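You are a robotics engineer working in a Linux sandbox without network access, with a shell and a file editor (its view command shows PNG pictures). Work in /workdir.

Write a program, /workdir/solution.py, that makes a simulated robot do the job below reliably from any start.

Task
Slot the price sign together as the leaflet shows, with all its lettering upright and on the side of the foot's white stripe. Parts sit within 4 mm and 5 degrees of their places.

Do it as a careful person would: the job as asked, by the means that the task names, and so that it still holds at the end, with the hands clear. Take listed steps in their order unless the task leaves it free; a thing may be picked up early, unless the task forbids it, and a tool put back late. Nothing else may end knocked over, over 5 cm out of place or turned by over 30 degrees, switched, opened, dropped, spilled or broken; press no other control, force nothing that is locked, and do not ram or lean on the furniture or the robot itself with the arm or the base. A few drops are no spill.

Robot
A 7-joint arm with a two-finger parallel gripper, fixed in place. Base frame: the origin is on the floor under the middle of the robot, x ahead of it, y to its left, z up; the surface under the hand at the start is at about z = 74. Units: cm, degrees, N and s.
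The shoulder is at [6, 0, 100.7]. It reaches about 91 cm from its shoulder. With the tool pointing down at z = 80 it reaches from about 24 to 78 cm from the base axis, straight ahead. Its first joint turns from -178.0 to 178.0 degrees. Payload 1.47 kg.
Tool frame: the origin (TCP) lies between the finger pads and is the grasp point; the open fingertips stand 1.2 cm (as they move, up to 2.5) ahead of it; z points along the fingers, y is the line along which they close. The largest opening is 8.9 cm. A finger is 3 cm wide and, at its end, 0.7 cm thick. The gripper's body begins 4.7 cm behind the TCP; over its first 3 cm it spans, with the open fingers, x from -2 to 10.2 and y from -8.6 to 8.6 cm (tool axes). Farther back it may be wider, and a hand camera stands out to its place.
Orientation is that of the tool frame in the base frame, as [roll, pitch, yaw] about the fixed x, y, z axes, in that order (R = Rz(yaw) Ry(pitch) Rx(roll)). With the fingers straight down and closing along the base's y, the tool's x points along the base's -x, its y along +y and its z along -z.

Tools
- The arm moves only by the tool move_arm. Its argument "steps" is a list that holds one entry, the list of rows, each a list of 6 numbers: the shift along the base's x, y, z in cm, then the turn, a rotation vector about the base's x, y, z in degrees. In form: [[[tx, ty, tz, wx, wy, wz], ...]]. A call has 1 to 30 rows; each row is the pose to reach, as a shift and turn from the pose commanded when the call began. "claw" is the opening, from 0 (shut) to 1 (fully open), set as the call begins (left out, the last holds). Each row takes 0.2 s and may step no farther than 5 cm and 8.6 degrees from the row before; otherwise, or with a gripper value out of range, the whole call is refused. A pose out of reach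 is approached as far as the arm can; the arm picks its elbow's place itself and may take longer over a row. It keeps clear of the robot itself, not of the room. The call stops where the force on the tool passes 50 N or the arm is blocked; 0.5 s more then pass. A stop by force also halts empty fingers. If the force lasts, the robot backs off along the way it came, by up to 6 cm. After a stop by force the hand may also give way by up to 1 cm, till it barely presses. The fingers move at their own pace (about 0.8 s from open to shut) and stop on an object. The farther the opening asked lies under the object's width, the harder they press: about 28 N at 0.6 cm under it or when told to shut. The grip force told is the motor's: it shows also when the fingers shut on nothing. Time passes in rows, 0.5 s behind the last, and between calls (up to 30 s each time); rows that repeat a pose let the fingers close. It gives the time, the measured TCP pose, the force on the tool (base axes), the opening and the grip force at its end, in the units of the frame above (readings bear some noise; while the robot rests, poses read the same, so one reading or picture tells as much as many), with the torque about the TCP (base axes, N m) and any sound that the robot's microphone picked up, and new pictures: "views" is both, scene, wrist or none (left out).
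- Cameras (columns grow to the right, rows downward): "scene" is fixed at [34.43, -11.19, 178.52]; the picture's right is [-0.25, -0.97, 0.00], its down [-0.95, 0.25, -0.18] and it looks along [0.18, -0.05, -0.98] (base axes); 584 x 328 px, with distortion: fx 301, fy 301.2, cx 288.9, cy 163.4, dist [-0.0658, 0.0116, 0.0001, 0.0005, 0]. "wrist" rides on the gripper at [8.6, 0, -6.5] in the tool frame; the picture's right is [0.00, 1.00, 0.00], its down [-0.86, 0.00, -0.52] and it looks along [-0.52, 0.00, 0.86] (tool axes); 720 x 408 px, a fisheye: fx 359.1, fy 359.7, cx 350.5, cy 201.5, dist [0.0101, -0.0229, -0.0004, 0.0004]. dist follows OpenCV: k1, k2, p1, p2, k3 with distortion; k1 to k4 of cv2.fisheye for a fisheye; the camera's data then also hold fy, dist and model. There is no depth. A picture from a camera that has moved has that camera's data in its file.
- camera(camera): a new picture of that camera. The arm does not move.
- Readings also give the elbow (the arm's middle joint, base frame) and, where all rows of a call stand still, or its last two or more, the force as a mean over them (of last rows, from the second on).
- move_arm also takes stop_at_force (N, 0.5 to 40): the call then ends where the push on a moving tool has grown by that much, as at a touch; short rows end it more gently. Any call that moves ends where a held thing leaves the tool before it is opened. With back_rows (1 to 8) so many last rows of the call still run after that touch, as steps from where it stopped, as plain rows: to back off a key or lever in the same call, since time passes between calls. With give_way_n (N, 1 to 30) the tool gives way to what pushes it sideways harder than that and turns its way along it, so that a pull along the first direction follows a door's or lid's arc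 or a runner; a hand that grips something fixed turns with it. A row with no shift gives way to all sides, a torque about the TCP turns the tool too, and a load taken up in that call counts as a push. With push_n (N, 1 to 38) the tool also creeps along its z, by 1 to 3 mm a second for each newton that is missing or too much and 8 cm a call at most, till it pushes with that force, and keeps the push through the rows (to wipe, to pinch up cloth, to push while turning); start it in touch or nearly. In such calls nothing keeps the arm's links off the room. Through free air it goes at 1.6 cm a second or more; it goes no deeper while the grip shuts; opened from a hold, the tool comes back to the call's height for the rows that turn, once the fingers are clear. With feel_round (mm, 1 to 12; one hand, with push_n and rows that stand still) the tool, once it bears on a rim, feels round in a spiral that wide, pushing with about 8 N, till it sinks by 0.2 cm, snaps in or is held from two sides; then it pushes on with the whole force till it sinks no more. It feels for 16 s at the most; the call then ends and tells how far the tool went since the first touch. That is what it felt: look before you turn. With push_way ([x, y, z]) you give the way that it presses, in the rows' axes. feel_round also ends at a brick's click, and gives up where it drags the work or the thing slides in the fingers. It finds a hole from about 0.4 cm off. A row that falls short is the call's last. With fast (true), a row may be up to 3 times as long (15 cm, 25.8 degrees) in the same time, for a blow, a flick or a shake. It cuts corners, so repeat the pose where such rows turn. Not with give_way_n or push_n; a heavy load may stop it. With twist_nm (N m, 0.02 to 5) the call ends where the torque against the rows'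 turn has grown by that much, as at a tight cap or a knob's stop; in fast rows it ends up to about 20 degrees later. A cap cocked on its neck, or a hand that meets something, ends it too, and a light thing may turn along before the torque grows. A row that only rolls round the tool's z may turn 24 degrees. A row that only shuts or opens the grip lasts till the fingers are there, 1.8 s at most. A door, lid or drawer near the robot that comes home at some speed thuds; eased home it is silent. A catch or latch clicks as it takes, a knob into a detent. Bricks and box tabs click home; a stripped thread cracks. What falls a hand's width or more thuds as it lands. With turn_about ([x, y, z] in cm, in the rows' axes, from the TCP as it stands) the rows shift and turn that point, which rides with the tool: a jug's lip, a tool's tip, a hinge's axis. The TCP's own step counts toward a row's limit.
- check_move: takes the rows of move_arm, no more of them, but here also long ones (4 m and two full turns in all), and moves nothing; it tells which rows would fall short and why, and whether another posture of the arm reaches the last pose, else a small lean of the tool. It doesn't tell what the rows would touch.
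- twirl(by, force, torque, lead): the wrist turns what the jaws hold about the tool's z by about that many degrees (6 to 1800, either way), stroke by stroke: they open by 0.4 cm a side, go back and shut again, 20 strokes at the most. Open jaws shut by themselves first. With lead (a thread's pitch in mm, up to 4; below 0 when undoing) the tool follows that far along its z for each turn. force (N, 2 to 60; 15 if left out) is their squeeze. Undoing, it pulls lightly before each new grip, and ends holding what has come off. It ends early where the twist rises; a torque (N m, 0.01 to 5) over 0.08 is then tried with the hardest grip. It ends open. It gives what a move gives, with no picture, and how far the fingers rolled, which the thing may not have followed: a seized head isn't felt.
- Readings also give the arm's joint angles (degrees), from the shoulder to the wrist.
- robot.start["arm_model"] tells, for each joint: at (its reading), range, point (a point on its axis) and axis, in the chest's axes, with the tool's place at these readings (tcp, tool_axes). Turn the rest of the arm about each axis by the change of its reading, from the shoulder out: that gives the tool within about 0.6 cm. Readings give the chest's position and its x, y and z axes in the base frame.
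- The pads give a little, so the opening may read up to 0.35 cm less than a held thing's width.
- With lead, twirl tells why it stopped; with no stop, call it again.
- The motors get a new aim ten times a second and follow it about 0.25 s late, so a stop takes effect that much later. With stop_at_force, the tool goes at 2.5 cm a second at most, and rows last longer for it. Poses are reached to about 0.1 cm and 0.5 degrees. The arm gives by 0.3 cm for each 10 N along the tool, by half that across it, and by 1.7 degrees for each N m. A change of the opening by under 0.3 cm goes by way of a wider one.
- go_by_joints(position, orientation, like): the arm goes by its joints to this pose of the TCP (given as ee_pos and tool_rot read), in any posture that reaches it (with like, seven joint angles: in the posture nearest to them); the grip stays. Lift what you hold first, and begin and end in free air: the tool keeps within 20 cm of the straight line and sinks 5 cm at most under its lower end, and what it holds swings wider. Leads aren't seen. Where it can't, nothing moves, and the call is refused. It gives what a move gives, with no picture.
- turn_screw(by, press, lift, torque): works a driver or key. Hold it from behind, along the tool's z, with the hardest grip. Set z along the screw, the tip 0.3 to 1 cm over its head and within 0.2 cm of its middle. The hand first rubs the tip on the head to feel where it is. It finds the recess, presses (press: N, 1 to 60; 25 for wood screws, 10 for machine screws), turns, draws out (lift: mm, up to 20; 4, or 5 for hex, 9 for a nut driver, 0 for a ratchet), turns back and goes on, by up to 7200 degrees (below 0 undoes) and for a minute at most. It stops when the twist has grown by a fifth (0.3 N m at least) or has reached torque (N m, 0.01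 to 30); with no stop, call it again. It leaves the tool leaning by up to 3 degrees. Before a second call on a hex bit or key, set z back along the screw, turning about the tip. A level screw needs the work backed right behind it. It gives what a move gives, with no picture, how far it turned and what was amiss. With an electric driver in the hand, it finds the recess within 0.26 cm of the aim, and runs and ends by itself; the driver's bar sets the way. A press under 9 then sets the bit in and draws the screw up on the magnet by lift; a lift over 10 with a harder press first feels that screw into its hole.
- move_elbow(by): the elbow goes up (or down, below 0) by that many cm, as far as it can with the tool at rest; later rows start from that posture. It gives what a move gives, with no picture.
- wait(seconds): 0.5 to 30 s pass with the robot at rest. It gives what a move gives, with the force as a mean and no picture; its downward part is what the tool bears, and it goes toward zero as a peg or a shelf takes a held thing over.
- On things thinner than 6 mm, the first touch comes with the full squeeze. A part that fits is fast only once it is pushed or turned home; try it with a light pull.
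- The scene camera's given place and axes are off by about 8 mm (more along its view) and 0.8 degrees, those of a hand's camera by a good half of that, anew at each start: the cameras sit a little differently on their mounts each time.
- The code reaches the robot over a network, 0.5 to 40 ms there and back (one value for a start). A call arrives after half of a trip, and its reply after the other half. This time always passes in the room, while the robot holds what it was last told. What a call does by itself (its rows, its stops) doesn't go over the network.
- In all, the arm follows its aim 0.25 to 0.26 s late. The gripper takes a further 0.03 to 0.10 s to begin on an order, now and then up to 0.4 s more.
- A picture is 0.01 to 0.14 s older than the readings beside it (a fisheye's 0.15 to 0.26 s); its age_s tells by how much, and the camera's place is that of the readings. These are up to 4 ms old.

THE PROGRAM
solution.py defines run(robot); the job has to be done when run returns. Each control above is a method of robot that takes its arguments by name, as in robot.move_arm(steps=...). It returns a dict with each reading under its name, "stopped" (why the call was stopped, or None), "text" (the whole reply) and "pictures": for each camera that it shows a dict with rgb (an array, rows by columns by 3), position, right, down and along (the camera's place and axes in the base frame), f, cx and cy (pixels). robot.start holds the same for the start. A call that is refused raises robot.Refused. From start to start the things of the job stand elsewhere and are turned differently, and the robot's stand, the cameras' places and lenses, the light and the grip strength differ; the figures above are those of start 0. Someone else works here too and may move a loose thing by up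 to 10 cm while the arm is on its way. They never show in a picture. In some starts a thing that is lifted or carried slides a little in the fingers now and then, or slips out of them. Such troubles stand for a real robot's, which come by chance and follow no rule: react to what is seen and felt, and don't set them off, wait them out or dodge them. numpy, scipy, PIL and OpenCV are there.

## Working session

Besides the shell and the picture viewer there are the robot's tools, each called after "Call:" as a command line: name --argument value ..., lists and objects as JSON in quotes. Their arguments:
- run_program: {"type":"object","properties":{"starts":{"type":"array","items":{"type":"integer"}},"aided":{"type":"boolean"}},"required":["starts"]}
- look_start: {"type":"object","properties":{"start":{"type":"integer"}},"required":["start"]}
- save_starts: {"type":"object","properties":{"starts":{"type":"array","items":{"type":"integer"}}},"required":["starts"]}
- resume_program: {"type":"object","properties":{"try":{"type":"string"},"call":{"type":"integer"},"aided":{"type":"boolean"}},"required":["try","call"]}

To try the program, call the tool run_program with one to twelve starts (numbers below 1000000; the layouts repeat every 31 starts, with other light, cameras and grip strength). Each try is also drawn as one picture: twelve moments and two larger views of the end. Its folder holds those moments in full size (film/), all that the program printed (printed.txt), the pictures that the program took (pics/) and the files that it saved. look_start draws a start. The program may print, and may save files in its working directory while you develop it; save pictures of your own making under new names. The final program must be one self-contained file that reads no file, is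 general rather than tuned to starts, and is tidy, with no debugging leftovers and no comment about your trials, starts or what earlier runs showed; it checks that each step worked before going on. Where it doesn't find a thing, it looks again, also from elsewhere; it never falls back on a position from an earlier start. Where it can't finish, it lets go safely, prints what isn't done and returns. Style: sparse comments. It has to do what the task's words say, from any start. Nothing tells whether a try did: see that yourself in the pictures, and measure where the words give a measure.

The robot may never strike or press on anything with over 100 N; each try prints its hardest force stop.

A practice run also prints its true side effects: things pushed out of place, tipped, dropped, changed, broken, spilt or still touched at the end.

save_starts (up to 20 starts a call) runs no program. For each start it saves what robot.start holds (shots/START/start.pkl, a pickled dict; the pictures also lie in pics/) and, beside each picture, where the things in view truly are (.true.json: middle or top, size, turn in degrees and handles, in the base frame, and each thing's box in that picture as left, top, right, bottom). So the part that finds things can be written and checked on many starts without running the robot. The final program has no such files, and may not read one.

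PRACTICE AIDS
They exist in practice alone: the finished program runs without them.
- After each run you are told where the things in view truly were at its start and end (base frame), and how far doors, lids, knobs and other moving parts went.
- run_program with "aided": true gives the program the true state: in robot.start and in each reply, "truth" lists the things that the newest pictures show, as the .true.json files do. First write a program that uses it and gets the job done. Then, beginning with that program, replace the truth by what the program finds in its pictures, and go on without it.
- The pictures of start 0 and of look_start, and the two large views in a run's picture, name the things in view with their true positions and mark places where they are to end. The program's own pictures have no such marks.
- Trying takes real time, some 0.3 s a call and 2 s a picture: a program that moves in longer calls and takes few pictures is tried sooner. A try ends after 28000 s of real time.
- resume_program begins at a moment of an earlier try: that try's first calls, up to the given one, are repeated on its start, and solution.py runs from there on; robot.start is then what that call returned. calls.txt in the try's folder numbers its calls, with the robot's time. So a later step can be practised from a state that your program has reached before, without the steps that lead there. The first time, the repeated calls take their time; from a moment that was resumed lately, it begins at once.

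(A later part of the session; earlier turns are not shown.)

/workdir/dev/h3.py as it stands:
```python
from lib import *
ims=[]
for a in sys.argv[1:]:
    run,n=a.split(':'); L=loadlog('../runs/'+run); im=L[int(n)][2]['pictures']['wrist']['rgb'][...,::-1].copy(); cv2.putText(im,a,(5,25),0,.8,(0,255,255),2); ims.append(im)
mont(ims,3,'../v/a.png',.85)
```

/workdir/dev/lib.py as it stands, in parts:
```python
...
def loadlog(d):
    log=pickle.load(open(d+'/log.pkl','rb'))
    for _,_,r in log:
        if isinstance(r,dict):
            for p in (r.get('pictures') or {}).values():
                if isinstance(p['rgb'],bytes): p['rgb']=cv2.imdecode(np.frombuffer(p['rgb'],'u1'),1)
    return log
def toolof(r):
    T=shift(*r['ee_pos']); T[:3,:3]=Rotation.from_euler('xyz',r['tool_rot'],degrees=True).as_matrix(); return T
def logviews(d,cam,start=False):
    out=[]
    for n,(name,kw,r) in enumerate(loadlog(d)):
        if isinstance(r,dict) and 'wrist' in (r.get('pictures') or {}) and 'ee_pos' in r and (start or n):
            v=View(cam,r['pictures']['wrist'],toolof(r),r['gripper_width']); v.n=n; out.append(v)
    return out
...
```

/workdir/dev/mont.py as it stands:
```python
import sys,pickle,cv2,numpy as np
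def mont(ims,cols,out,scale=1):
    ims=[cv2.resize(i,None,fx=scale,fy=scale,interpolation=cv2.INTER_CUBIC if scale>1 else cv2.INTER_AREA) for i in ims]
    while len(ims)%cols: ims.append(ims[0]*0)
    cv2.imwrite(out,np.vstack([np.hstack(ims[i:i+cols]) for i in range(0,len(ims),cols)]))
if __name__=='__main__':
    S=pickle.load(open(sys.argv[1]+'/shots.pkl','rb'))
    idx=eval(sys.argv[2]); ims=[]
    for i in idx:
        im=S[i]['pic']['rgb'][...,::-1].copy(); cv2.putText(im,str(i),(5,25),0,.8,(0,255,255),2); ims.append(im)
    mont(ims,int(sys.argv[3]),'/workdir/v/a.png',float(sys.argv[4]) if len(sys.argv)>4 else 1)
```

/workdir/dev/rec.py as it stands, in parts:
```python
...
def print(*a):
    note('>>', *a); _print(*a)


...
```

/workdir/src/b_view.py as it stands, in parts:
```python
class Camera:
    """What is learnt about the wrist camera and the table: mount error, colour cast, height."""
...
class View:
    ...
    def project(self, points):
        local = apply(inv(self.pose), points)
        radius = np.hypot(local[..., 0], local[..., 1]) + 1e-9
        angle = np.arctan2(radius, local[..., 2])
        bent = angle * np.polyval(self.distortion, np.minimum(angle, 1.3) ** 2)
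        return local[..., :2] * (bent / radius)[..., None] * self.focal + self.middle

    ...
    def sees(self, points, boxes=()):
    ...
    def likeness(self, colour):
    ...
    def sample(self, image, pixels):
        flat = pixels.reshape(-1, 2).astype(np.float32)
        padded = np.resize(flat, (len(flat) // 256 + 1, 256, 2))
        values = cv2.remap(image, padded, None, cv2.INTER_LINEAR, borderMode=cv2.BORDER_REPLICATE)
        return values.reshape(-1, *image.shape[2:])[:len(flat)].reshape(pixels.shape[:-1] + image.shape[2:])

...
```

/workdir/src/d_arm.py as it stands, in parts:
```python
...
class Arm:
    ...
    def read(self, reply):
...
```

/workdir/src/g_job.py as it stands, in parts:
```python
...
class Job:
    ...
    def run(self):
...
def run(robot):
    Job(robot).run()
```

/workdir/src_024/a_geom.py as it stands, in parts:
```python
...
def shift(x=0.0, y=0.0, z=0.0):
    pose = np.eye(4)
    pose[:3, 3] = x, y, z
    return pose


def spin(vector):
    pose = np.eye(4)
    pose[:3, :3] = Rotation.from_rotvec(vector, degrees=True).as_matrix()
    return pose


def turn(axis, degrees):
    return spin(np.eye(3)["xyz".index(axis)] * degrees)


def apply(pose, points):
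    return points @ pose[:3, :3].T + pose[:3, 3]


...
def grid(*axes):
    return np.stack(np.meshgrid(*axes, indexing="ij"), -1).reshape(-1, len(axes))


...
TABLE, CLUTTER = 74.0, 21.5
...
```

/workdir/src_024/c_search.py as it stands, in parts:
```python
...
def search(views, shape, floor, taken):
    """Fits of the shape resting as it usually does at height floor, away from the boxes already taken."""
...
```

```bash
cd /workdir/dev; grep -n "trace of\|any way\|PIC\|^plan\|>>" ../runs/027_start5/trace.txt | sed -n '12,60p;75,100p' | cut -c1-130
```

```text
45:   #34 138.4 move [43.98, -16.62, 102.79] [180.0, 9.1, -155.5] [-26, -16, -1, 125, 7, 65, 125] F [-0.01, 0.19, -0.07] w 8.83 PI
48:plan upright 1.38 [ 0.   -0.71  0.71] [-0.    1.89 -0.7 ] [0. 0. 0.] 4.8000000000000025 [ -58.03   45.77   12.73   95.01   73.3
50:   #36 155.2 move [55.65, -47.09, 84.84] [180.0, -44.9, -4.4] [-55, 35, 9, 98, 66, 27, -101] F [0.17, 0.42, -0.28] w 4.85 PIC  
54:   #39 160.7 move [55.66, -47.21, 77.09] [179.9, -45.0, -4.4] [-58, 45, 12, 95, 73, 23, -112] F [-0.02, -0.48, 0.5] w 2.39 PIC 
58:>> TEST DROP upright way
60:>> Trouble: the arm was stopped: the held thing left the tool; the commanded pose is now the measured one
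63:   #45 175.0 move [55.96, 13.98, 108.07] [179.9, -30.9, 0.2] [15, -13, 2, 123, -13, 40, 26] F [-0.05, 0.22, 0.15] w 8.88 PIC  
65:   #47 178.5 move [53.94, -34.0, 108.0] [179.8, -30.9, 0.1] [-32, 3, -9, 103, 26, 51, -54] F [0.15, 0.09, 0.3] w 8.88 PIC  
67:   #49 182.7 move [55.0, -27.42, 99.54] [179.9, 0.1, -90.0] [-21, 17, -9, 90, 3, 72, 58] F [-0.28, -0.28, -0.22] w 8.88 PIC  
69:   #51 187.1 move [47.04, 1.93, 99.47] [179.9, -0.1, 70.0] [3, -12, 0, 125, 0, 66, -67] F [0.29, -0.07, -0.04] w 8.88 PIC  
70:trace of upright [49.2  20.   78.94]
72:   #53 194.6 move [54.45, 15.12, 98.11] [-180.0, 1.0, -43.1] [21, 7, -4, 105, 1, 67, 59] F [0.08, -0.13, 0.19] w 8.88 PIC  
74:   #55 200.6 move [44.32, 14.73, 98.02] [179.7, 1.0, -133.0] [20, -12, 0, 128, 0, 63, 153] F [-0.15, -0.15, -0.03] w 8.88 PIC  
76:   #57 208.1 move [43.94, 24.92, 98.05] [-179.8, 1.1, 137.1] [38, -3, -4, 118, -1, 64, -102] F [0.06, 0.25, -0.03] w 8.88 PIC  
78:   #59 211.5 move [50.82, 21.74, 97.21] [-179.9, -10.9, 47.0] [31, -1, -6, 121, 5, 50, -25] F [-0.2, 0.03, 0.23] w 8.88 PIC  
82:   #61 229.0 move [55.58, -19.1, 98.46] [-179.9, 1.0, -77.5] [-14, 11, -7, 99, 2, 69, 54] F [-0.03, -0.04, 0.18] w 8.88 PIC  
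84:   #63 234.4 move [47.05, -13.57, 98.42] [179.9, 1.2, -167.3] [-64, -11, 42, 123, 9, 64, 141] F [0.34, -0.1, 0.22] w 8.88 PIC  
86:   #65 241.8 move [52.47, -4.99, 98.4] [179.8, 0.9, 102.5] [-23, -1, 17, 115, 0, 65, -108] F [0.09, 0.21, -0.15] w 8.88 PIC  
88:   #67 245.3 move [56.35, -11.5, 97.61] [179.9, -11.0, 12.6] [-26, 1, 12, 116, 5, 52, -30] F [0.0, 0.16, 0.03] w 8.88 PIC  
89:trace of upright [79.6   5.2  74.44]
91:   #69 249.2 move [77.52, -7.39, 99.74] [-157.9, -6.6, -48.6] [-7, 36, -3, 68, 17, 57, 30] F [0.33, 0.19, 0.11] w 8.88 PIC  
93:   #71 254.5 move [71.43, 0.71, 96.98] [179.9, 1.0, -151.2] [23, 44, -41, 60, 28, 82, 138] F [0.03, 0.32, -0.16] w 8.88 PIC  
96:   #74 260.6 move [70.3, 22.16, 97.79] [-179.7, -63.0, -61.4] [46, 50, -17, 60, -49, 82, 108] F [0.0, 0.1, 0.19] w 8.88 PIC  
97:trace of upright [49.2  18.8  78.94]
100:   #77 273.9 move [54.37, 13.82, 98.0] [180.0, 1.0, -44.2] [18, 6, -2, 107, 1, 67, 59] F [0.05, -0.16, -0.05] w 8.88 PIC  
102:   #79 279.9 move [44.17, 13.65, 98.01] [-179.8, 1.1, -134.0] [21, -13, -1, 129, 0, 63, 153] F [0.01, -0.27, 0.06] w 8.88 PIC 
104:   #81 287.2 move [44.05, 23.84, 98.04] [-179.9, 1.1, 136.0] [36, -4, -3, 119, -1, 64, -102] F [-0.12, -0.23, 0.11] w 8.88 PIC
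106:   #83 290.7 move [50.9, 20.47, 97.23] [179.9, -11.1, 46.0] [28, -2, -5, 122, 5, 50, -25] F [-0.06, 0.14, 0.01] w 8.88 PIC  
110:   #85 306.8 move [41.14, 18.32, 101.72] [179.9, -35.1, 30.1] [15, -40, 12, 156, 20, 29, -17] F [0.1, 0.1, 0.17] w 8.88 PIC  
112:   #87 309.5 move [60.03, -10.0, 101.98] [-179.7, -30.9, 0.0] [-6, -5, -5, 125, 12, 29, -20] F [-0.26, 0.17, -0.33] w 8.88 PIC
114:   #89 313.7 move [39.45, -37.88, 101.7] [-180.0, -35.0, -40.0] [-47, -14, -2, 138, 12, 22, -19] F [-0.03, -0.06, 0.0] w 8.88 
116:   #91 317.6 move [38.05, -2.45, 104.94] [179.8, -19.9, -69.9] [1, -36, 5, 138, -16, 73, 80] F [0.02, -0.09, -0.41] w 8.88 PIC
117:trace of upright [55.2  20.   78.94]
119:   #93 322.7 move [57.62, 13.26, 98.05] [179.9, 1.0, -70.3] [11, 11, 2, 100, 0, 68, 84] F [-0.01, -0.12, 0.12] w 8.88 PIC  
121:   #95 328.6 move [50.1, 14.9, 97.98] [-179.9, 1.1, -134.9] [16, -2, 2, 117, 0, 63, 153] F [-0.29, -0.09, -0.19] w 8.88 PIC  
123:   #97 336.1 move [50.14, 25.09, 98.02] [-179.9, 1.0, 134.8] [16, 6, 14, 106, -2, 66, -103] F [0.14, 0.27, 0.31] w 8.88 PIC  
125:   #99 339.6 move [56.88, 21.66, 97.24] [-179.7, -11.0, 45.0] [15, 8, 6, 108, 4, 52, -25] F [-0.04, 0.1, 0.03] w 8.88 PIC  
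126:trace of upright [77.6   4.   74.44]
129:   #102 354.9 move [70.35, -13.89, 97.7] [179.7, -62.7, 68.3] [-40, 44, 14, 69, 52, 81, -112] F [0.01, 0.09, -0.05] w 8.88 PIC
132:   #105 360.5 move [69.03, 7.5, 96.91] [-179.9, 0.9, 158.0] [-21, 41, 46, 69, -29, 80, -136] F [-0.07, -0.11, -0.03] w 8.88 PI
135:   #108 364.7 move [69.27, 13.64, 99.65] [157.8, -6.8, 80.3] [17, 17, -5, 97, -1, 41, -65] F [-0.11, -0.06, -0.03] w 8.88 PIC 
139:   #110 377.7 move [56.0, 4.01, 113.99] [-179.8, -31.1, -90.0] [19, 11, 0, 78, -29, 99, 106] F [-0.11, -0.1, 0.04] w 8.88 PIC 
141:   #112 382.5 move [47.32, -44.29, 104.46] [-179.8, -24.7, -20.3] [-48, 8, -2, 101, 16, 49, -39] F [-0.01, -0.01, 0.01] w 8.88
143:   #114 386.0 move [48.09, 24.72, 104.47] [-180.0, -24.9, 39.9] [27, -15, 1, 129, 7, 42, -15] F [0.27, 0.1, -0.16] w 8.88 PIC 
144:trace of upright [71.2  11.2  87.94]
146:   #116 390.7 move [67.63, -1.25, 101.03] [-179.9, -62.8, 73.8] [-24, 29, 4, 87, 61, 80, -115] F [-0.16, -0.14, 0.02] w 8.88 P
148:   #118 395.0 move [60.44, 3.93, 101.06] [-179.5, -63.0, 33.4] [-3, -6, 0, 133, 98, 33, -118] F [0.12, 0.0, -0.03] w 8.88 PIC 
150:   #120 399.7 move [67.32, 17.8, 104.66] [158.0, -6.8, 61.4] [26, 16, -8, 90, -11, 54, -35] F [0.15, 0.04, 0.15] w 8.88 PIC  
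152:   #122 402.5 move [73.73, 7.46, 105.82] [-165.7, -16.0, 23.1] [-2, 38, 3, 53, 17, 80, -26] F [-0.07, 0.22, -0.18] w 8.88 PIC 
207:   #160 515.5 move [43.79, -15.91, 89.35] [-179.9, 44.9, 179.8] [-10, -17, -10, 156, 99, 12, 63] F [-0.59, -0.26, -0.38] w 2.4
226:   #171 528.9 move [51.85, -15.97, 87.08] [-179.6, 45.4, 179.9] [-9, 1, -7, 140, 116, 13, 51] F [0.13, -0.38, 2.9] w 2.41 PIC 
230:   #174 533.2 move [43.94, -16.14, 89.6] [-179.8, 44.8, 179.9] [-11, -17, -9, 156, 98, 12, 64] F [-0.84, 0.3, -0.12] w 2.41 PI
249:   #185 546.7 move [52.21, -15.91, 87.1] [-179.6, 45.3, 180.0] [-9, 1, -7, 139, 115, 13, 51] F [0.42, 0.04, 3.34] w 2.41 PIC  
253:   #188 551.0 move [43.93, -15.95, 89.13] [-179.7, 45.0, 179.9] [-11, -16, -9, 156, 101, 12, 61] F [-0.41, 0.1, -0.48] w 2.41 
272:   #199 564.6 move [51.51, -15.95, 86.56] [-179.8, 45.0, 180.0] [-10, 1, -7, 140, 116, 13, 50] F [1.22, -1.04, 2.56] w 2.41 PI
276:   #202 568.9 move [44.01, -15.94, 89.39] [179.9, 44.7, 179.9] [-12, -17, -8, 156, 98, 12, 64] F [-0.84, -0.13, -0.26] w 2.41 
300:   #216 585.9 move [51.86, -16.39, 87.12] [-179.9, 44.9, 179.6] [-10, 1, -6, 140, 113, 13, 53] F [0.26, -0.33, 2.46] w 2.41 PI
304:   #219 590.2 move [44.04, -16.05, 89.65] [-180.0, 44.7, 179.6] [-12, -17, -8, 156, 97, 12, 65] F [-0.54, 0.2, -0.45] w 2.41 P
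338:   #239 613.9 move [52.09, -15.92, 85.98] [-179.9, 45.0, 179.9] [-11, 3, -6, 139, 118, 14, 49] F [-0.29, -0.03, -0.45] w 2.41 
342:>> Trouble: the upright would not go in
348:   #247 634.6 move [38.8, -43.93, 80.03] [-179.8, -45.2, 179.8] [-18, 63, -40, 65, 2, 91, 129] F [-0.03, 0.13, -0.77] w 2.41 P
355:   #253 645.0 move [55.96, 13.97, 108.01] [179.7, -31.0, 0.2] [20, -13, -2, 123, -15, 40, 27] F [-0.04, 0.03, 0.25] w 8.83 PIC
357:   #255 648.6 move [54.0, -34.05, 107.99] [-179.8, -30.9, -0.2] [-30, 3, -11, 103, 26, 52, -54] F [-0.06, -0.37, -0.05] w 8.83
359:   #257 652.8 move [55.01, -27.43, 99.47] [-179.9, 0.1, -89.7] [-23, 17, -7, 90, 2, 72, 58] F [-0.11, 0.0, -0.04] w 8.83 PIC  
361:   #259 657.2 move [47.05, 1.9, 99.46] [-179.8, 0.1, 69.8] [3, -12, 0, 125, 0, 67, -67] F [-0.05, 0.12, -0.24] w 8.83 PIC  
362:trace of upright [ 60.4  -13.6   75.44]
364:   #261 665.1 move [62.32, -22.68, 97.94] [179.9, 1.0, -77.4] [-16, 28, -8, 77, 4, 75, 52] F [-0.06, 0.14, 0.04] w 8.83 PIC  
366:   #263 670.8 move [51.27, -15.55, 97.89] [-180.0, 0.7, -167.6] [-10, 0, -9, 114, 0, 64, 148] F [0.03, -0.06, 0.0] w 8.83 PIC 
368:   #265 678.1 move [58.4, -4.5, 97.95] [179.9, 1.3, 102.3] [-11, 10, 7, 102, -2, 66, -105] F [0.05, 0.13, 0.17] w 8.83 PIC  
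370:   #267 681.6 move [64.03, -12.82, 97.43] [-179.9, -11.1, 12.4] [-15, 16, 1, 97, 5, 55, -29] F [-0.34, 0.07, 0.13] w 8.83 PIC 
371:any way upright [ 56.98 -16.96  78.04] [-1.   -0.01 -0.02] 0.75 lying 0.37 11
374:plan upright 2.08 [ 0.71  0.   -0.71] [-1.8  0.   0.7] [0. 0. 0.] 4.6 [ 22.27  58.11 -39.93  77.06  -3.03  82.37 127.4 ]
378:   #271 713.6 move [57.51, -16.42, 87.77] [-179.2, -46.0, -137.4] [23, 51, -42, 75, -5, 89, 124] F [0.24, 0.17, -0.16] w 4.63 
382:   #275 718.7 move [54.63, -24.87, 98.8] [-179.9, 1.1, -106.4] [-20, 14, -8, 95, 3, 70, 76] F [0.08, 0.28, 0.34] w 8.89 PIC  
384:   #277 723.3 move [49.87, -18.04, 97.07] [179.8, 0.9, -171.4] [-12, 0, -10, 116, 0, 62, 148] F [0.0, 0.04, 0.04] w 8.89 PIC  
```

```bash
cd /workdir/dev; python h3.py 027_start5:45 027_start5:47 027_start5:49 027_start5:51 027_start5:61 027_start5:63 027_start5:65 027_start5:67 027_start5:146
```

```text
(no output)
```

View /workdir/v/a.png

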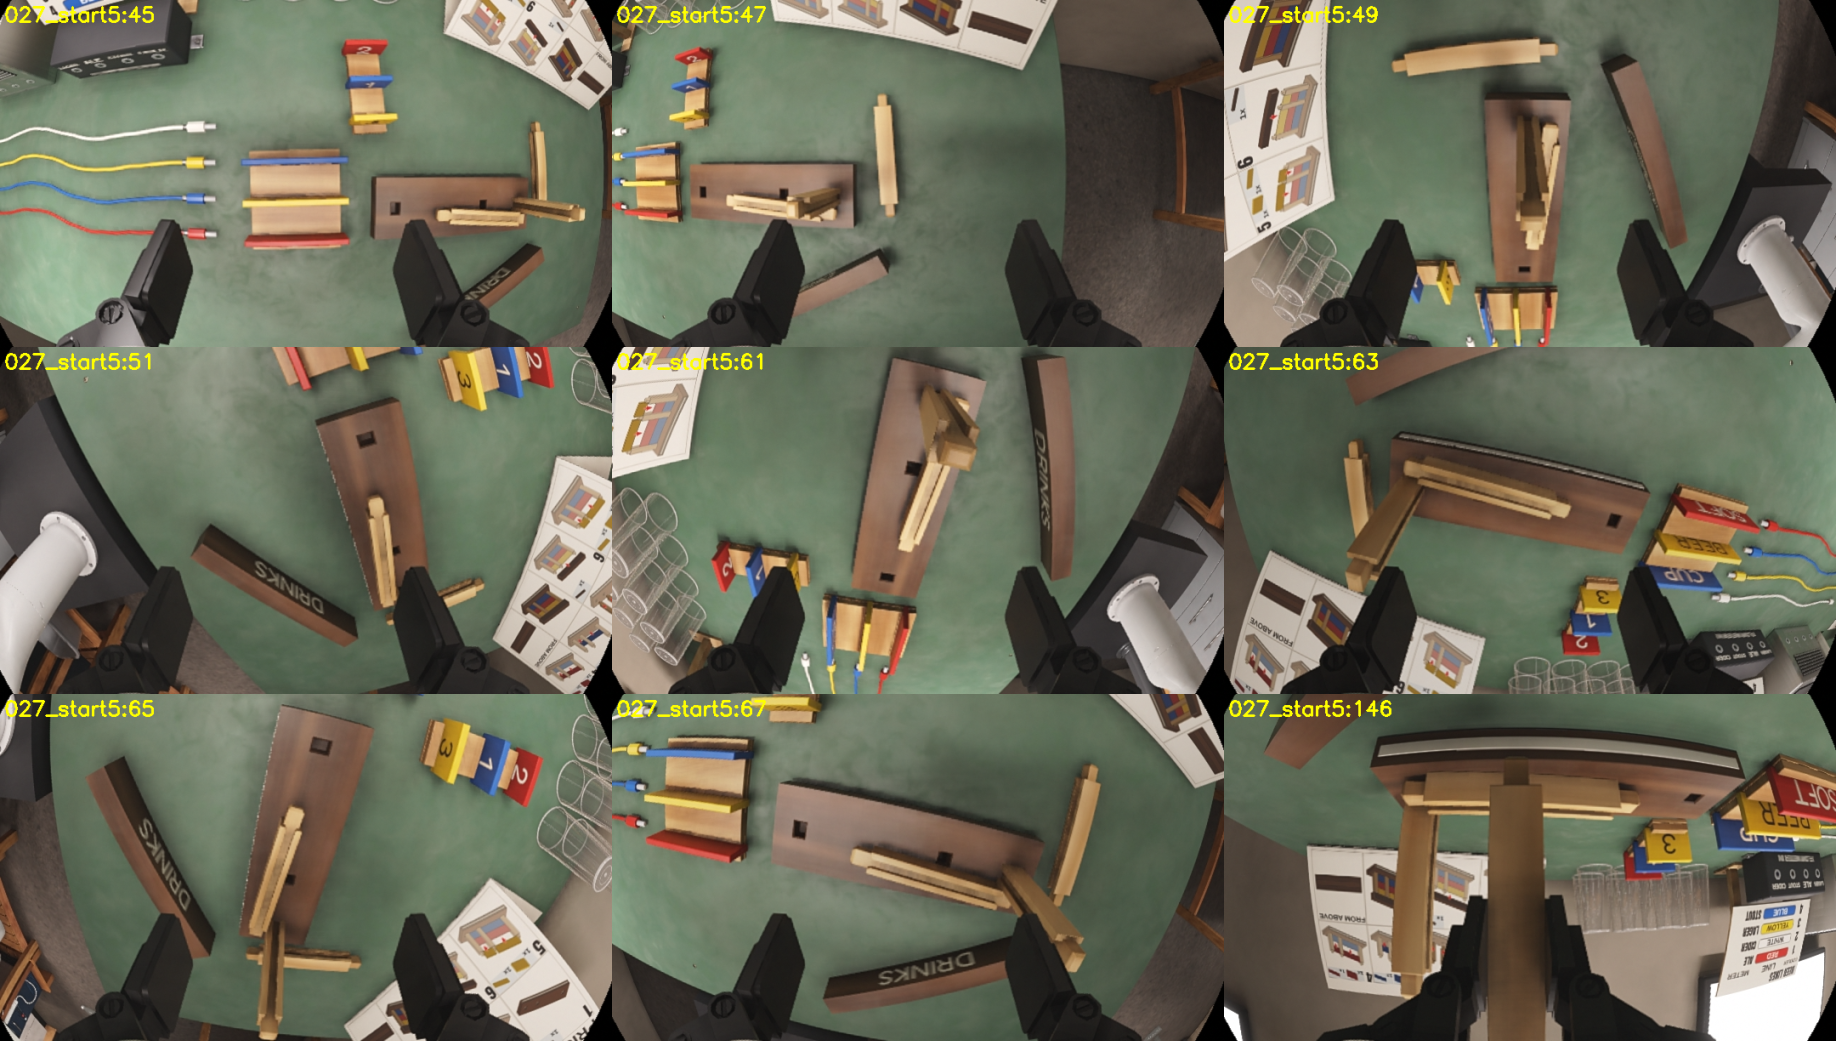

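```bash
cd /workdir/dev; cat > c5.py <<'E'
from lib import *
import re
from multiprocessing import Pool
def one(run):
    L=loadlog(run); cam=Camera(); V=[]
    for n,(name,kw,r) in enumerate(L):
        if isinstance(r,dict) and 'wrist' in (r.get('pictures') or {}) and 'ee_pos' in r and n: V.append((View(cam,r['pictures']['wrist'],toolof(r),r['gripper_width']),r))
    v4=[v for v,_ in V[:4]]
    points = grid(np.arange(36.0, 78), np.arange(-55.0, 12), [TABLE])
    tones = np.vstack([view.sample(view.tones(), view.project(points[view.sees(points)])) for view in v4])
    cam.cast = np.median(tones[tones[:, 0] < np.percentile(tones[:, 0], 60)], 0)
    arr=lambda s: np.array(s.split(),float)
    m=re.search(r'mount \[(.*?)\] \[(.*?)\] (.*)',open(run+'/trace.txt').read()); cam.mount=shift(*arr(m[1]))@spin(arr(m[2]))
    S={'u':[],'f':[]}
    for v,r in V[:6]:
        for t in r['truth']:
            T=shift(*t['centre'])@turn('z',t['yaw'])
            if 'upright' in t['name']: k,P='u',apply(T,grid([-.4,0,.4],np.linspace(-6,6,13),[1.1]))
            elif t['name']=='sign foot': k,P='f',apply(T,grid(np.linspace(-13,13,27),[-3,-2,2,3],[1.4]))
            else: continue
            P=P[v.sees(P)]
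            if len(P)>10: S[k].append(np.median(v.sample(v.tones(),v.project(P))-cam.cast,0))
    u,f=np.array(S['u']),np.array(S['f'])
    return f"{run[8:]} U {u.min(0)} {u.max(0)}  F {f.min(0)} {f.max(0)}"
with Pool(2) as p:
    for r in p.imap(one,sorted(glob.glob('../runs/02[347]_*'))): print(r)
E
OMP_NUM_THREADS=1 python c5.py
```

```text
023_start10 U [ 0.28 -0.18  0.22] [ 0.32 -0.11  0.37]  F [ 0.37 -0.13 -0.31] [ 0.46 -0.   -0.12]
023_start16 U [ 0.34 -0.24  0.3 ] [ 0.39 -0.16  0.45]  F [ 0.43 -0.1  -0.38] [ 0.51 -0.01  0.  ]
023_start17 U [ 0.36 -0.18  0.23] [ 0.4  -0.12  0.43]  F [ 0.4  -0.09 -0.37] [0.51 0.01 0.04]
023_start18 U [ 0.26 -0.19  0.2 ] [ 0.33 -0.04  0.44]  F [ 0.35 -0.13 -0.32] [0.46 0.01 0.01]
023_start20 U [ 0.36 -0.26  0.3 ] [ 0.4  -0.12  0.44]  F [ 0.4  -0.1  -0.31] [ 0.5   0.01 -0.04]
023_start21 U [ 0.35 -0.18  0.26] [ 0.39 -0.12  0.39]  F [ 0.49 -0.1  -0.3 ] [ 0.52 -0.07 -0.17]
023_start22 U [ 0.33 -0.21  0.35] [ 0.38 -0.13  0.49]  F [ 0.38 -0.04 -0.26] [0.47 0.04 0.06]
023_start23 U [ 0.37 -0.27  0.29] [ 0.4  -0.18  0.49]  F [ 0.4  -0.09 -0.28] [0.5  0.02 0.04]
023_start25 U [ 0.29 -0.18  0.18] [ 0.35 -0.13  0.45]  F [ 0.35 -0.1  -0.37] [0.48 0.04 0.01]
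023_start27 U [ 0.34 -0.28  0.33] [ 0.39 -0.13  0.62]  F [ 0.42 -0.06 -0.28] [ 0.49  0.02 -0.02]
023_start29 U [ 0.38 -0.26  0.22] [ 0.41 -0.2   0.41]  F [ 0.39 -0.09 -0.38] [0.5  0.05 0.03]
023_start30 U [ 0.26 -0.18  0.29] [ 0.34 -0.1   0.47]  F [ 0.33 -0.08 -0.29] [0.48 0.03 0.1 ]
024_start17 U [ 0.36 -0.19  0.23] [ 0.4  -0.12  0.44]  F [ 0.4  -0.09 -0.38] [0.51 0.02 0.04]
024_start21 U [ 0.36 -0.18  0.28] [ 0.39 -0.12  0.42]  F [ 0.5 -0.1 -0.3] [ 0.52 -0.07 -0.19]
024_start30 U [ 0.26 -0.19  0.29] [ 0.34 -0.09  0.48]  F [ 0.34 -0.07 -0.29] [0.47 0.03 0.1 ]
024_start31 U [ 0.3  -0.21  0.16] [ 0.38 -0.06  0.39]  F [ 0.4  -0.11 -0.28] [ 0.49  0.   -0.08]
024_start32 U [ 0.37 -0.23  0.25] [ 0.4  -0.13  0.39]  F [ 0.4  -0.07 -0.33] [0.51 0.03 0.07]
024_start33 U [ 0.36 -0.2   0.32] [ 0.39 -0.14  0.52]  F [ 0.45 -0.11 -0.46] [ 0.52 -0.03 -0.15]
024_start34 U [ 0.32 -0.22  0.27] [ 0.39 -0.12  0.43]  F [ 0.39 -0.11 -0.28] [0.5  0.02 0.08]
024_start35 U [ 0.36 -0.26  0.22] [ 0.41 -0.13  0.55]  F [ 0.43 -0.11 -0.28] [ 0.51 -0.01 -0.08]
024_start36 U [ 0.36 -0.22  0.36] [ 0.4  -0.15  0.58]  F [ 0.4  -0.03 -0.4 ] [0.47 0.04 0.04]
024_start37 U [ 0.36 -0.23  0.35] [ 0.4  -0.12  0.53]  F [ 0.42 -0.1  -0.28] [ 0.51  0.   -0.13]
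024_start38 U [ 0.33 -0.22  0.26] [ 0.42 -0.07  0.54]  F [ 0.42 -0.08 -0.22] [ 0.52  0.03 -0.06]
024_start39 U [ 0.35 -0.22  0.3 ] [ 0.39 -0.14  0.52]  F [ 0.4  -0.09 -0.31] [0.51 0.04 0.07]
027_start13 U [ 0.32 -0.19  0.16] [ 0.39 -0.12  0.47]  F [ 0.38 -0.1  -0.26] [0.5  0.03 0.04]
027_start2 U [ 0.32 -0.2   0.21] [ 0.38 -0.15  0.46]  F [ 0.44 -0.11 -0.44] [ 0.49 -0.02 -0.16]
027_start22 U [ 0.33 -0.2   0.35] [ 0.38 -0.13  0.48]  F [ 0.38 -0.04 -0.27] [0.47 0.04 0.06]
027_start26 U [ 0.33 -0.2   0.13] [ 0.38 -0.14  0.45]  F [ 0.41 -0.11 -0.28] [ 0.51  0.   -0.11]
027_start30 U [ 0.26 -0.18  0.29] [ 0.34 -0.09  0.47]  F [ 0.33 -0.08 -0.29] [0.47 0.03 0.1 ]
027_start33 U [ 0.37 -0.2   0.32] [ 0.39 -0.13  0.53]  F [ 0.45 -0.11 -0.45] [ 0.52 -0.03 -0.15]
027_start40 U [ 0.36 -0.25  0.29] [ 0.4  -0.18  0.5 ]  F [ 0.41 -0.08 -0.3 ] [ 0.51  0.02 -0.01]
027_start41 U [ 0.35 -0.25  0.17] [ 0.4  -0.16  0.46]  F [ 0.41 -0.11 -0.45] [ 0.53  0.02 -0.02]
027_start42 U [ 0.27 -0.21  0.25] [ 0.39 -0.06  0.53]  F [ 0.4  -0.08 -0.23] [ 0.48  0.01 -0.02]
027_start43 U [ 0.29 -0.21  0.35] [ 0.38 -0.07  0.51]  F [ 0.37 -0.1  -0.26] [0.5  0.03 0.18]
027_start5 U [ 0.28 -0.18  0.32] [ 0.35 -0.07  0.48]  F [ 0.37 -0.05 -0.38] [0.47 0.03 0.14]
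027_start8 U [ 0.33 -0.19  0.34] [ 0.39 -0.11  0.53]  F [ 0.4  -0.09 -0.24] [0.51 0.03 0.05]
```

```bash
cd /workdir/dev; ls *.py | tr '\n' ' '; cat > c6.py <<'E'
from lib import *
ims=[]
for a in sys.argv[1:]:
    run,ns=a.split(':'); cam=Camera(); V={v.n:v for v in logviews('../runs/'+run,cam)}
    v4=[V[n] for n in sorted(V)[:4]]
    points = grid(np.arange(36.0, 78), np.arange(-55.0, 12), [TABLE])
    tones = np.vstack([view.sample(view.tones(), view.project(points[view.sees(points)])) for view in v4])
    cam.cast = np.median(tones[tones[:, 0] < np.percentile(tones[:, 0], 60)], 0)
    for n in ns.split(','):
        v=V[int(n)]; red,blue,green=cv2.split(v.tones()-cam.cast); w=v.likeness('wood')
        p=np.minimum(w,np.clip(.5+5*(0.33-red-blue+0.15*green),0,1))
        ims+= [v.rgb[...,::-1].astype('u1')]+[cv2.cvtColor((x*255).astype('u1'),cv2.COLOR_GRAY2BGR) for x in (w,p)]
mont(ims,3,'../v/a.png',.75)
E
python c6.py 027_start5:61,63,67 027_start8:146,150
```

```text
a1.py a2.py a3.py base.py bench.py bench2.py bench2_mk.py bench_mk.py c1.py c2.py c5.py e1.py e2.py e3.py e4.py ed.py ends.py f1.py f2.py g1.py g2.py h1.py h2.py h3.py h4.py h5.py h6.py h7.py hs.py l1.py lib.py m1.py mont.py mv.py p1.py p2.py p3.py p4.py p5.py p6.py q1.py q2.py q3.py r1.py r2.py rec.py rp.py s1.py show.py slips.py st.py stats.py stats2.py t1.py t2.py t3.py t4.py t5.py t6.py truth.py vis0.py w1.py x_arm.py x_probe.py x_probe2.py z.py 
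```

View /workdir/v/a.png

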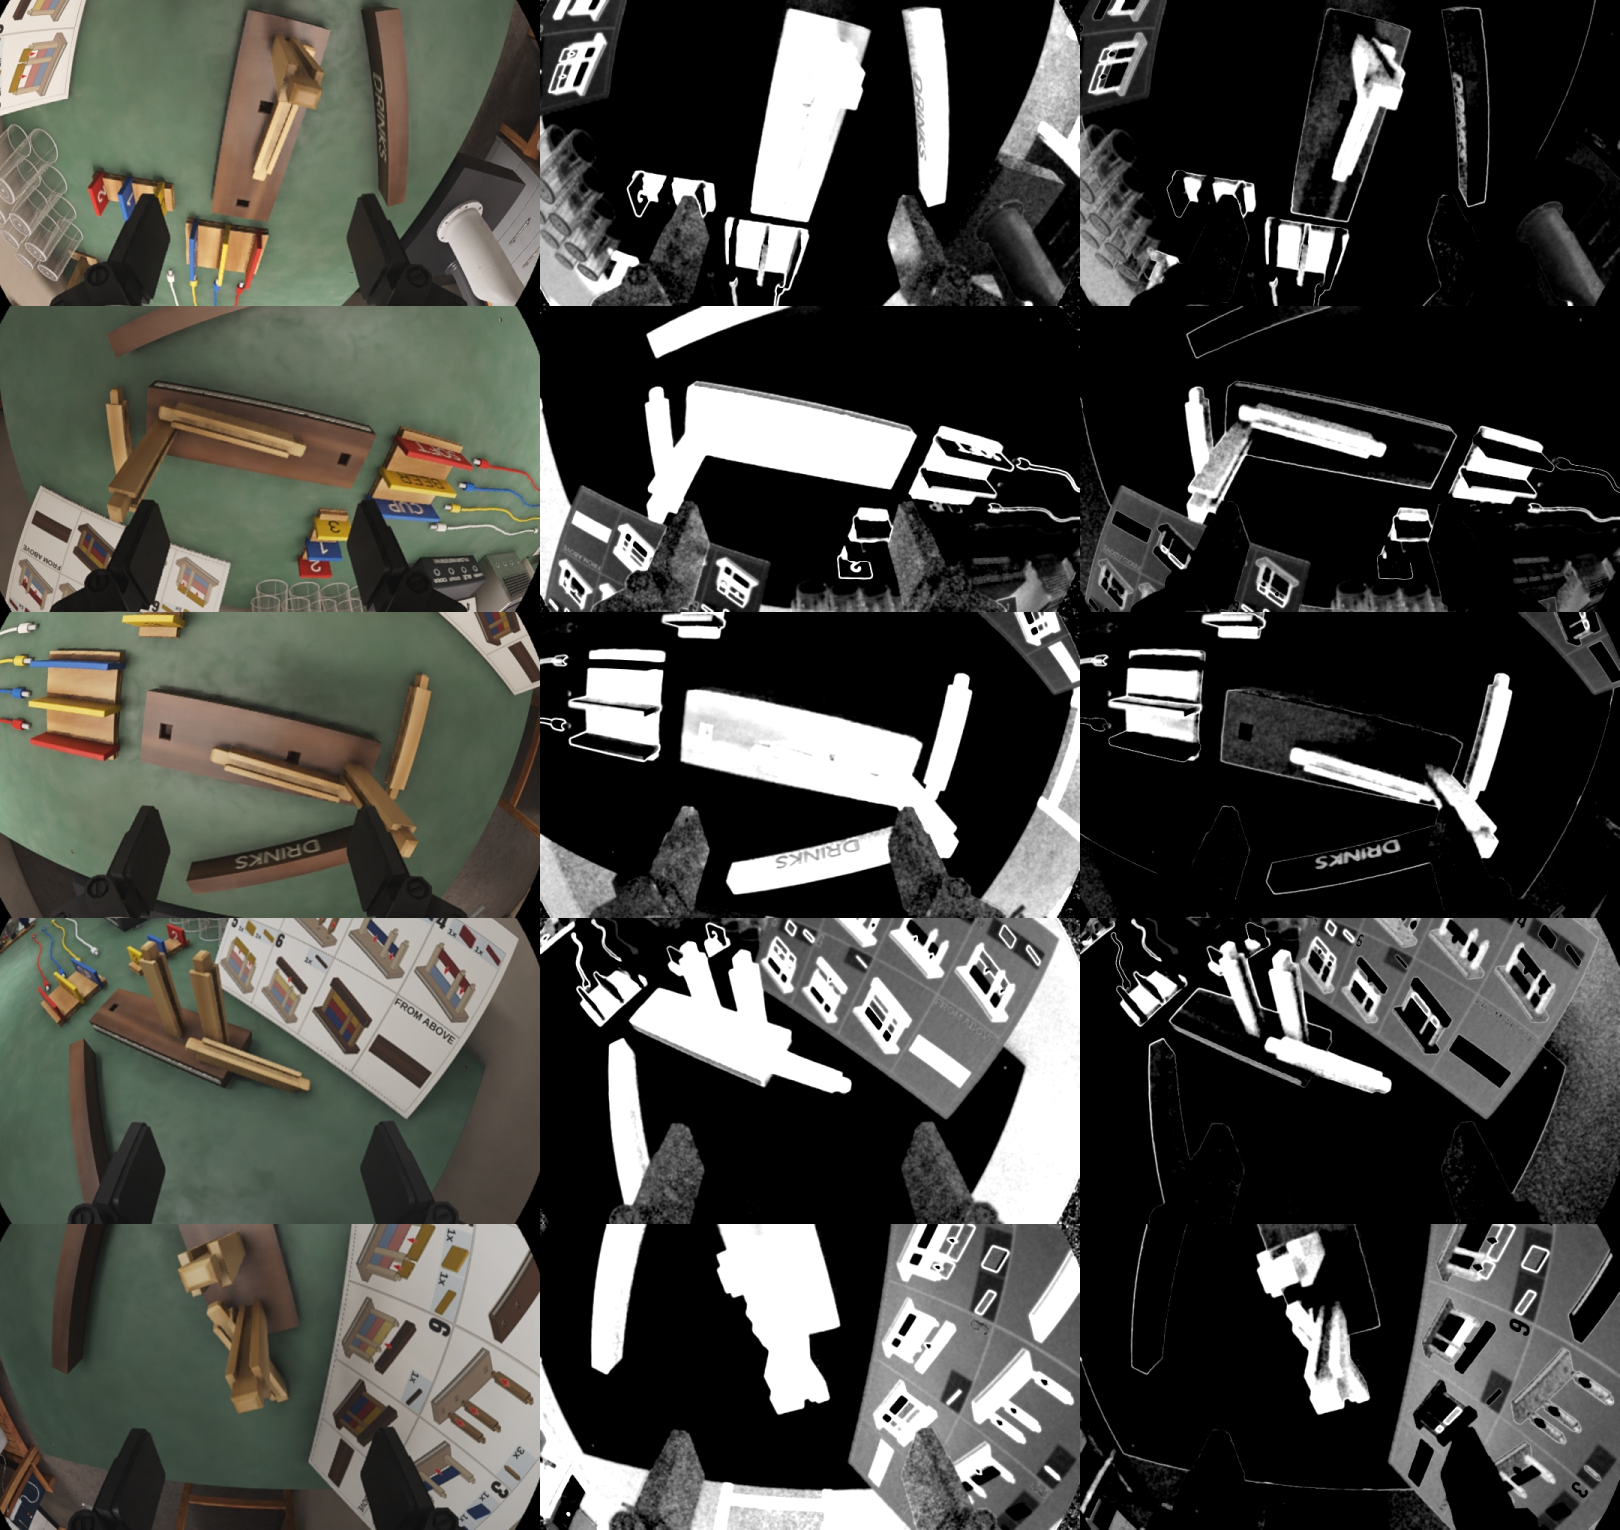

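```bash
cd /workdir/dev; cat bench2_mk.py bench2.py; ls *.pkl
```

```text
import sys; sys.argv=sys.argv[:1]
from bench import *
out={}; packs={}
lines=open('b0.txt').read().split('\n')
for k,c in enumerate(cases):
    if k in (7,8,53): continue
    m=re.findall(r'\[(.*?)\]',lines[k])
    truth=np.array(m[0].split(),float) if m else c['res'][0] if c['res'] is not None else None
    if k==38: truth=np.array([74.1,-2.8,74.4])
    if k==45: truth=np.array([57.4,-19.5,76.3])
    if k==32: truth=np.array([60.4,-35.2,85.7])
    if k==36 or truth is None: continue
    if c['run'] not in packs: packs={c['run']:calib(c['run'])}
    sc,part,views=build(c,packs[c['run']])
    tr=Traces(views,part.shape.colour,sc.known,sc.free)
    out[k]=dict(truth=truth,point=c['point'],kind=part.kind,images=[i.astype('f2') for i in tr.images],table=tr.table,views=[dict(pose=v.pose,focal=v.focal,middle=v.middle,distortion=v.distortion) for v in views])
pickle.dump(out,open('bench2.pkl','wb'))
from lib import *
import time, multiprocessing as mp
C=pickle.load(open('bench2.pkl','rb'))
class V(View):
    pose=None
    def __init__(s,d): s.__dict__.update(d)
SH={'upright':UPRIGHT,'header':HEADER,'name':Shape('red',SLAT_HALVES['name'],.2),'price':Shape('red',SLAT_HALVES['price'],.2)}
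if len(sys.argv)>1: exec(open(sys.argv[1]).read()); Traces.guess=guess; Traces.at=globals().get('at',Traces.at)
def one(k):
    c=C[k]; tr=Traces.__new__(Traces); tr.views=[V(d) for d in c['views']]; tr.images=[i.astype('f4') for i in c['images']]; tr.table=c['table']
    r=np.random.default_rng(1); t=time.time()
    ok=[norm(tr.guess(SH[c['kind']],c['point'],r)[:3,3]-c['truth'])<1.0 for _ in range(4)]
    return k,sum(ok),(time.time()-t)/4
with mp.Pool(2) as P: R=P.map(one,sorted(C),1)
print('mean',np.mean([r[1] for r in R])/4,'time',np.mean([r[2] for r in R]),' '.join(f"{k}{C[k]['kind'][0]}:{n}" for k,n,_ in R if n<4))
bench.pkl
bench2.pkl
h2.pkl
h2_a.pkl
q2.pkl
```

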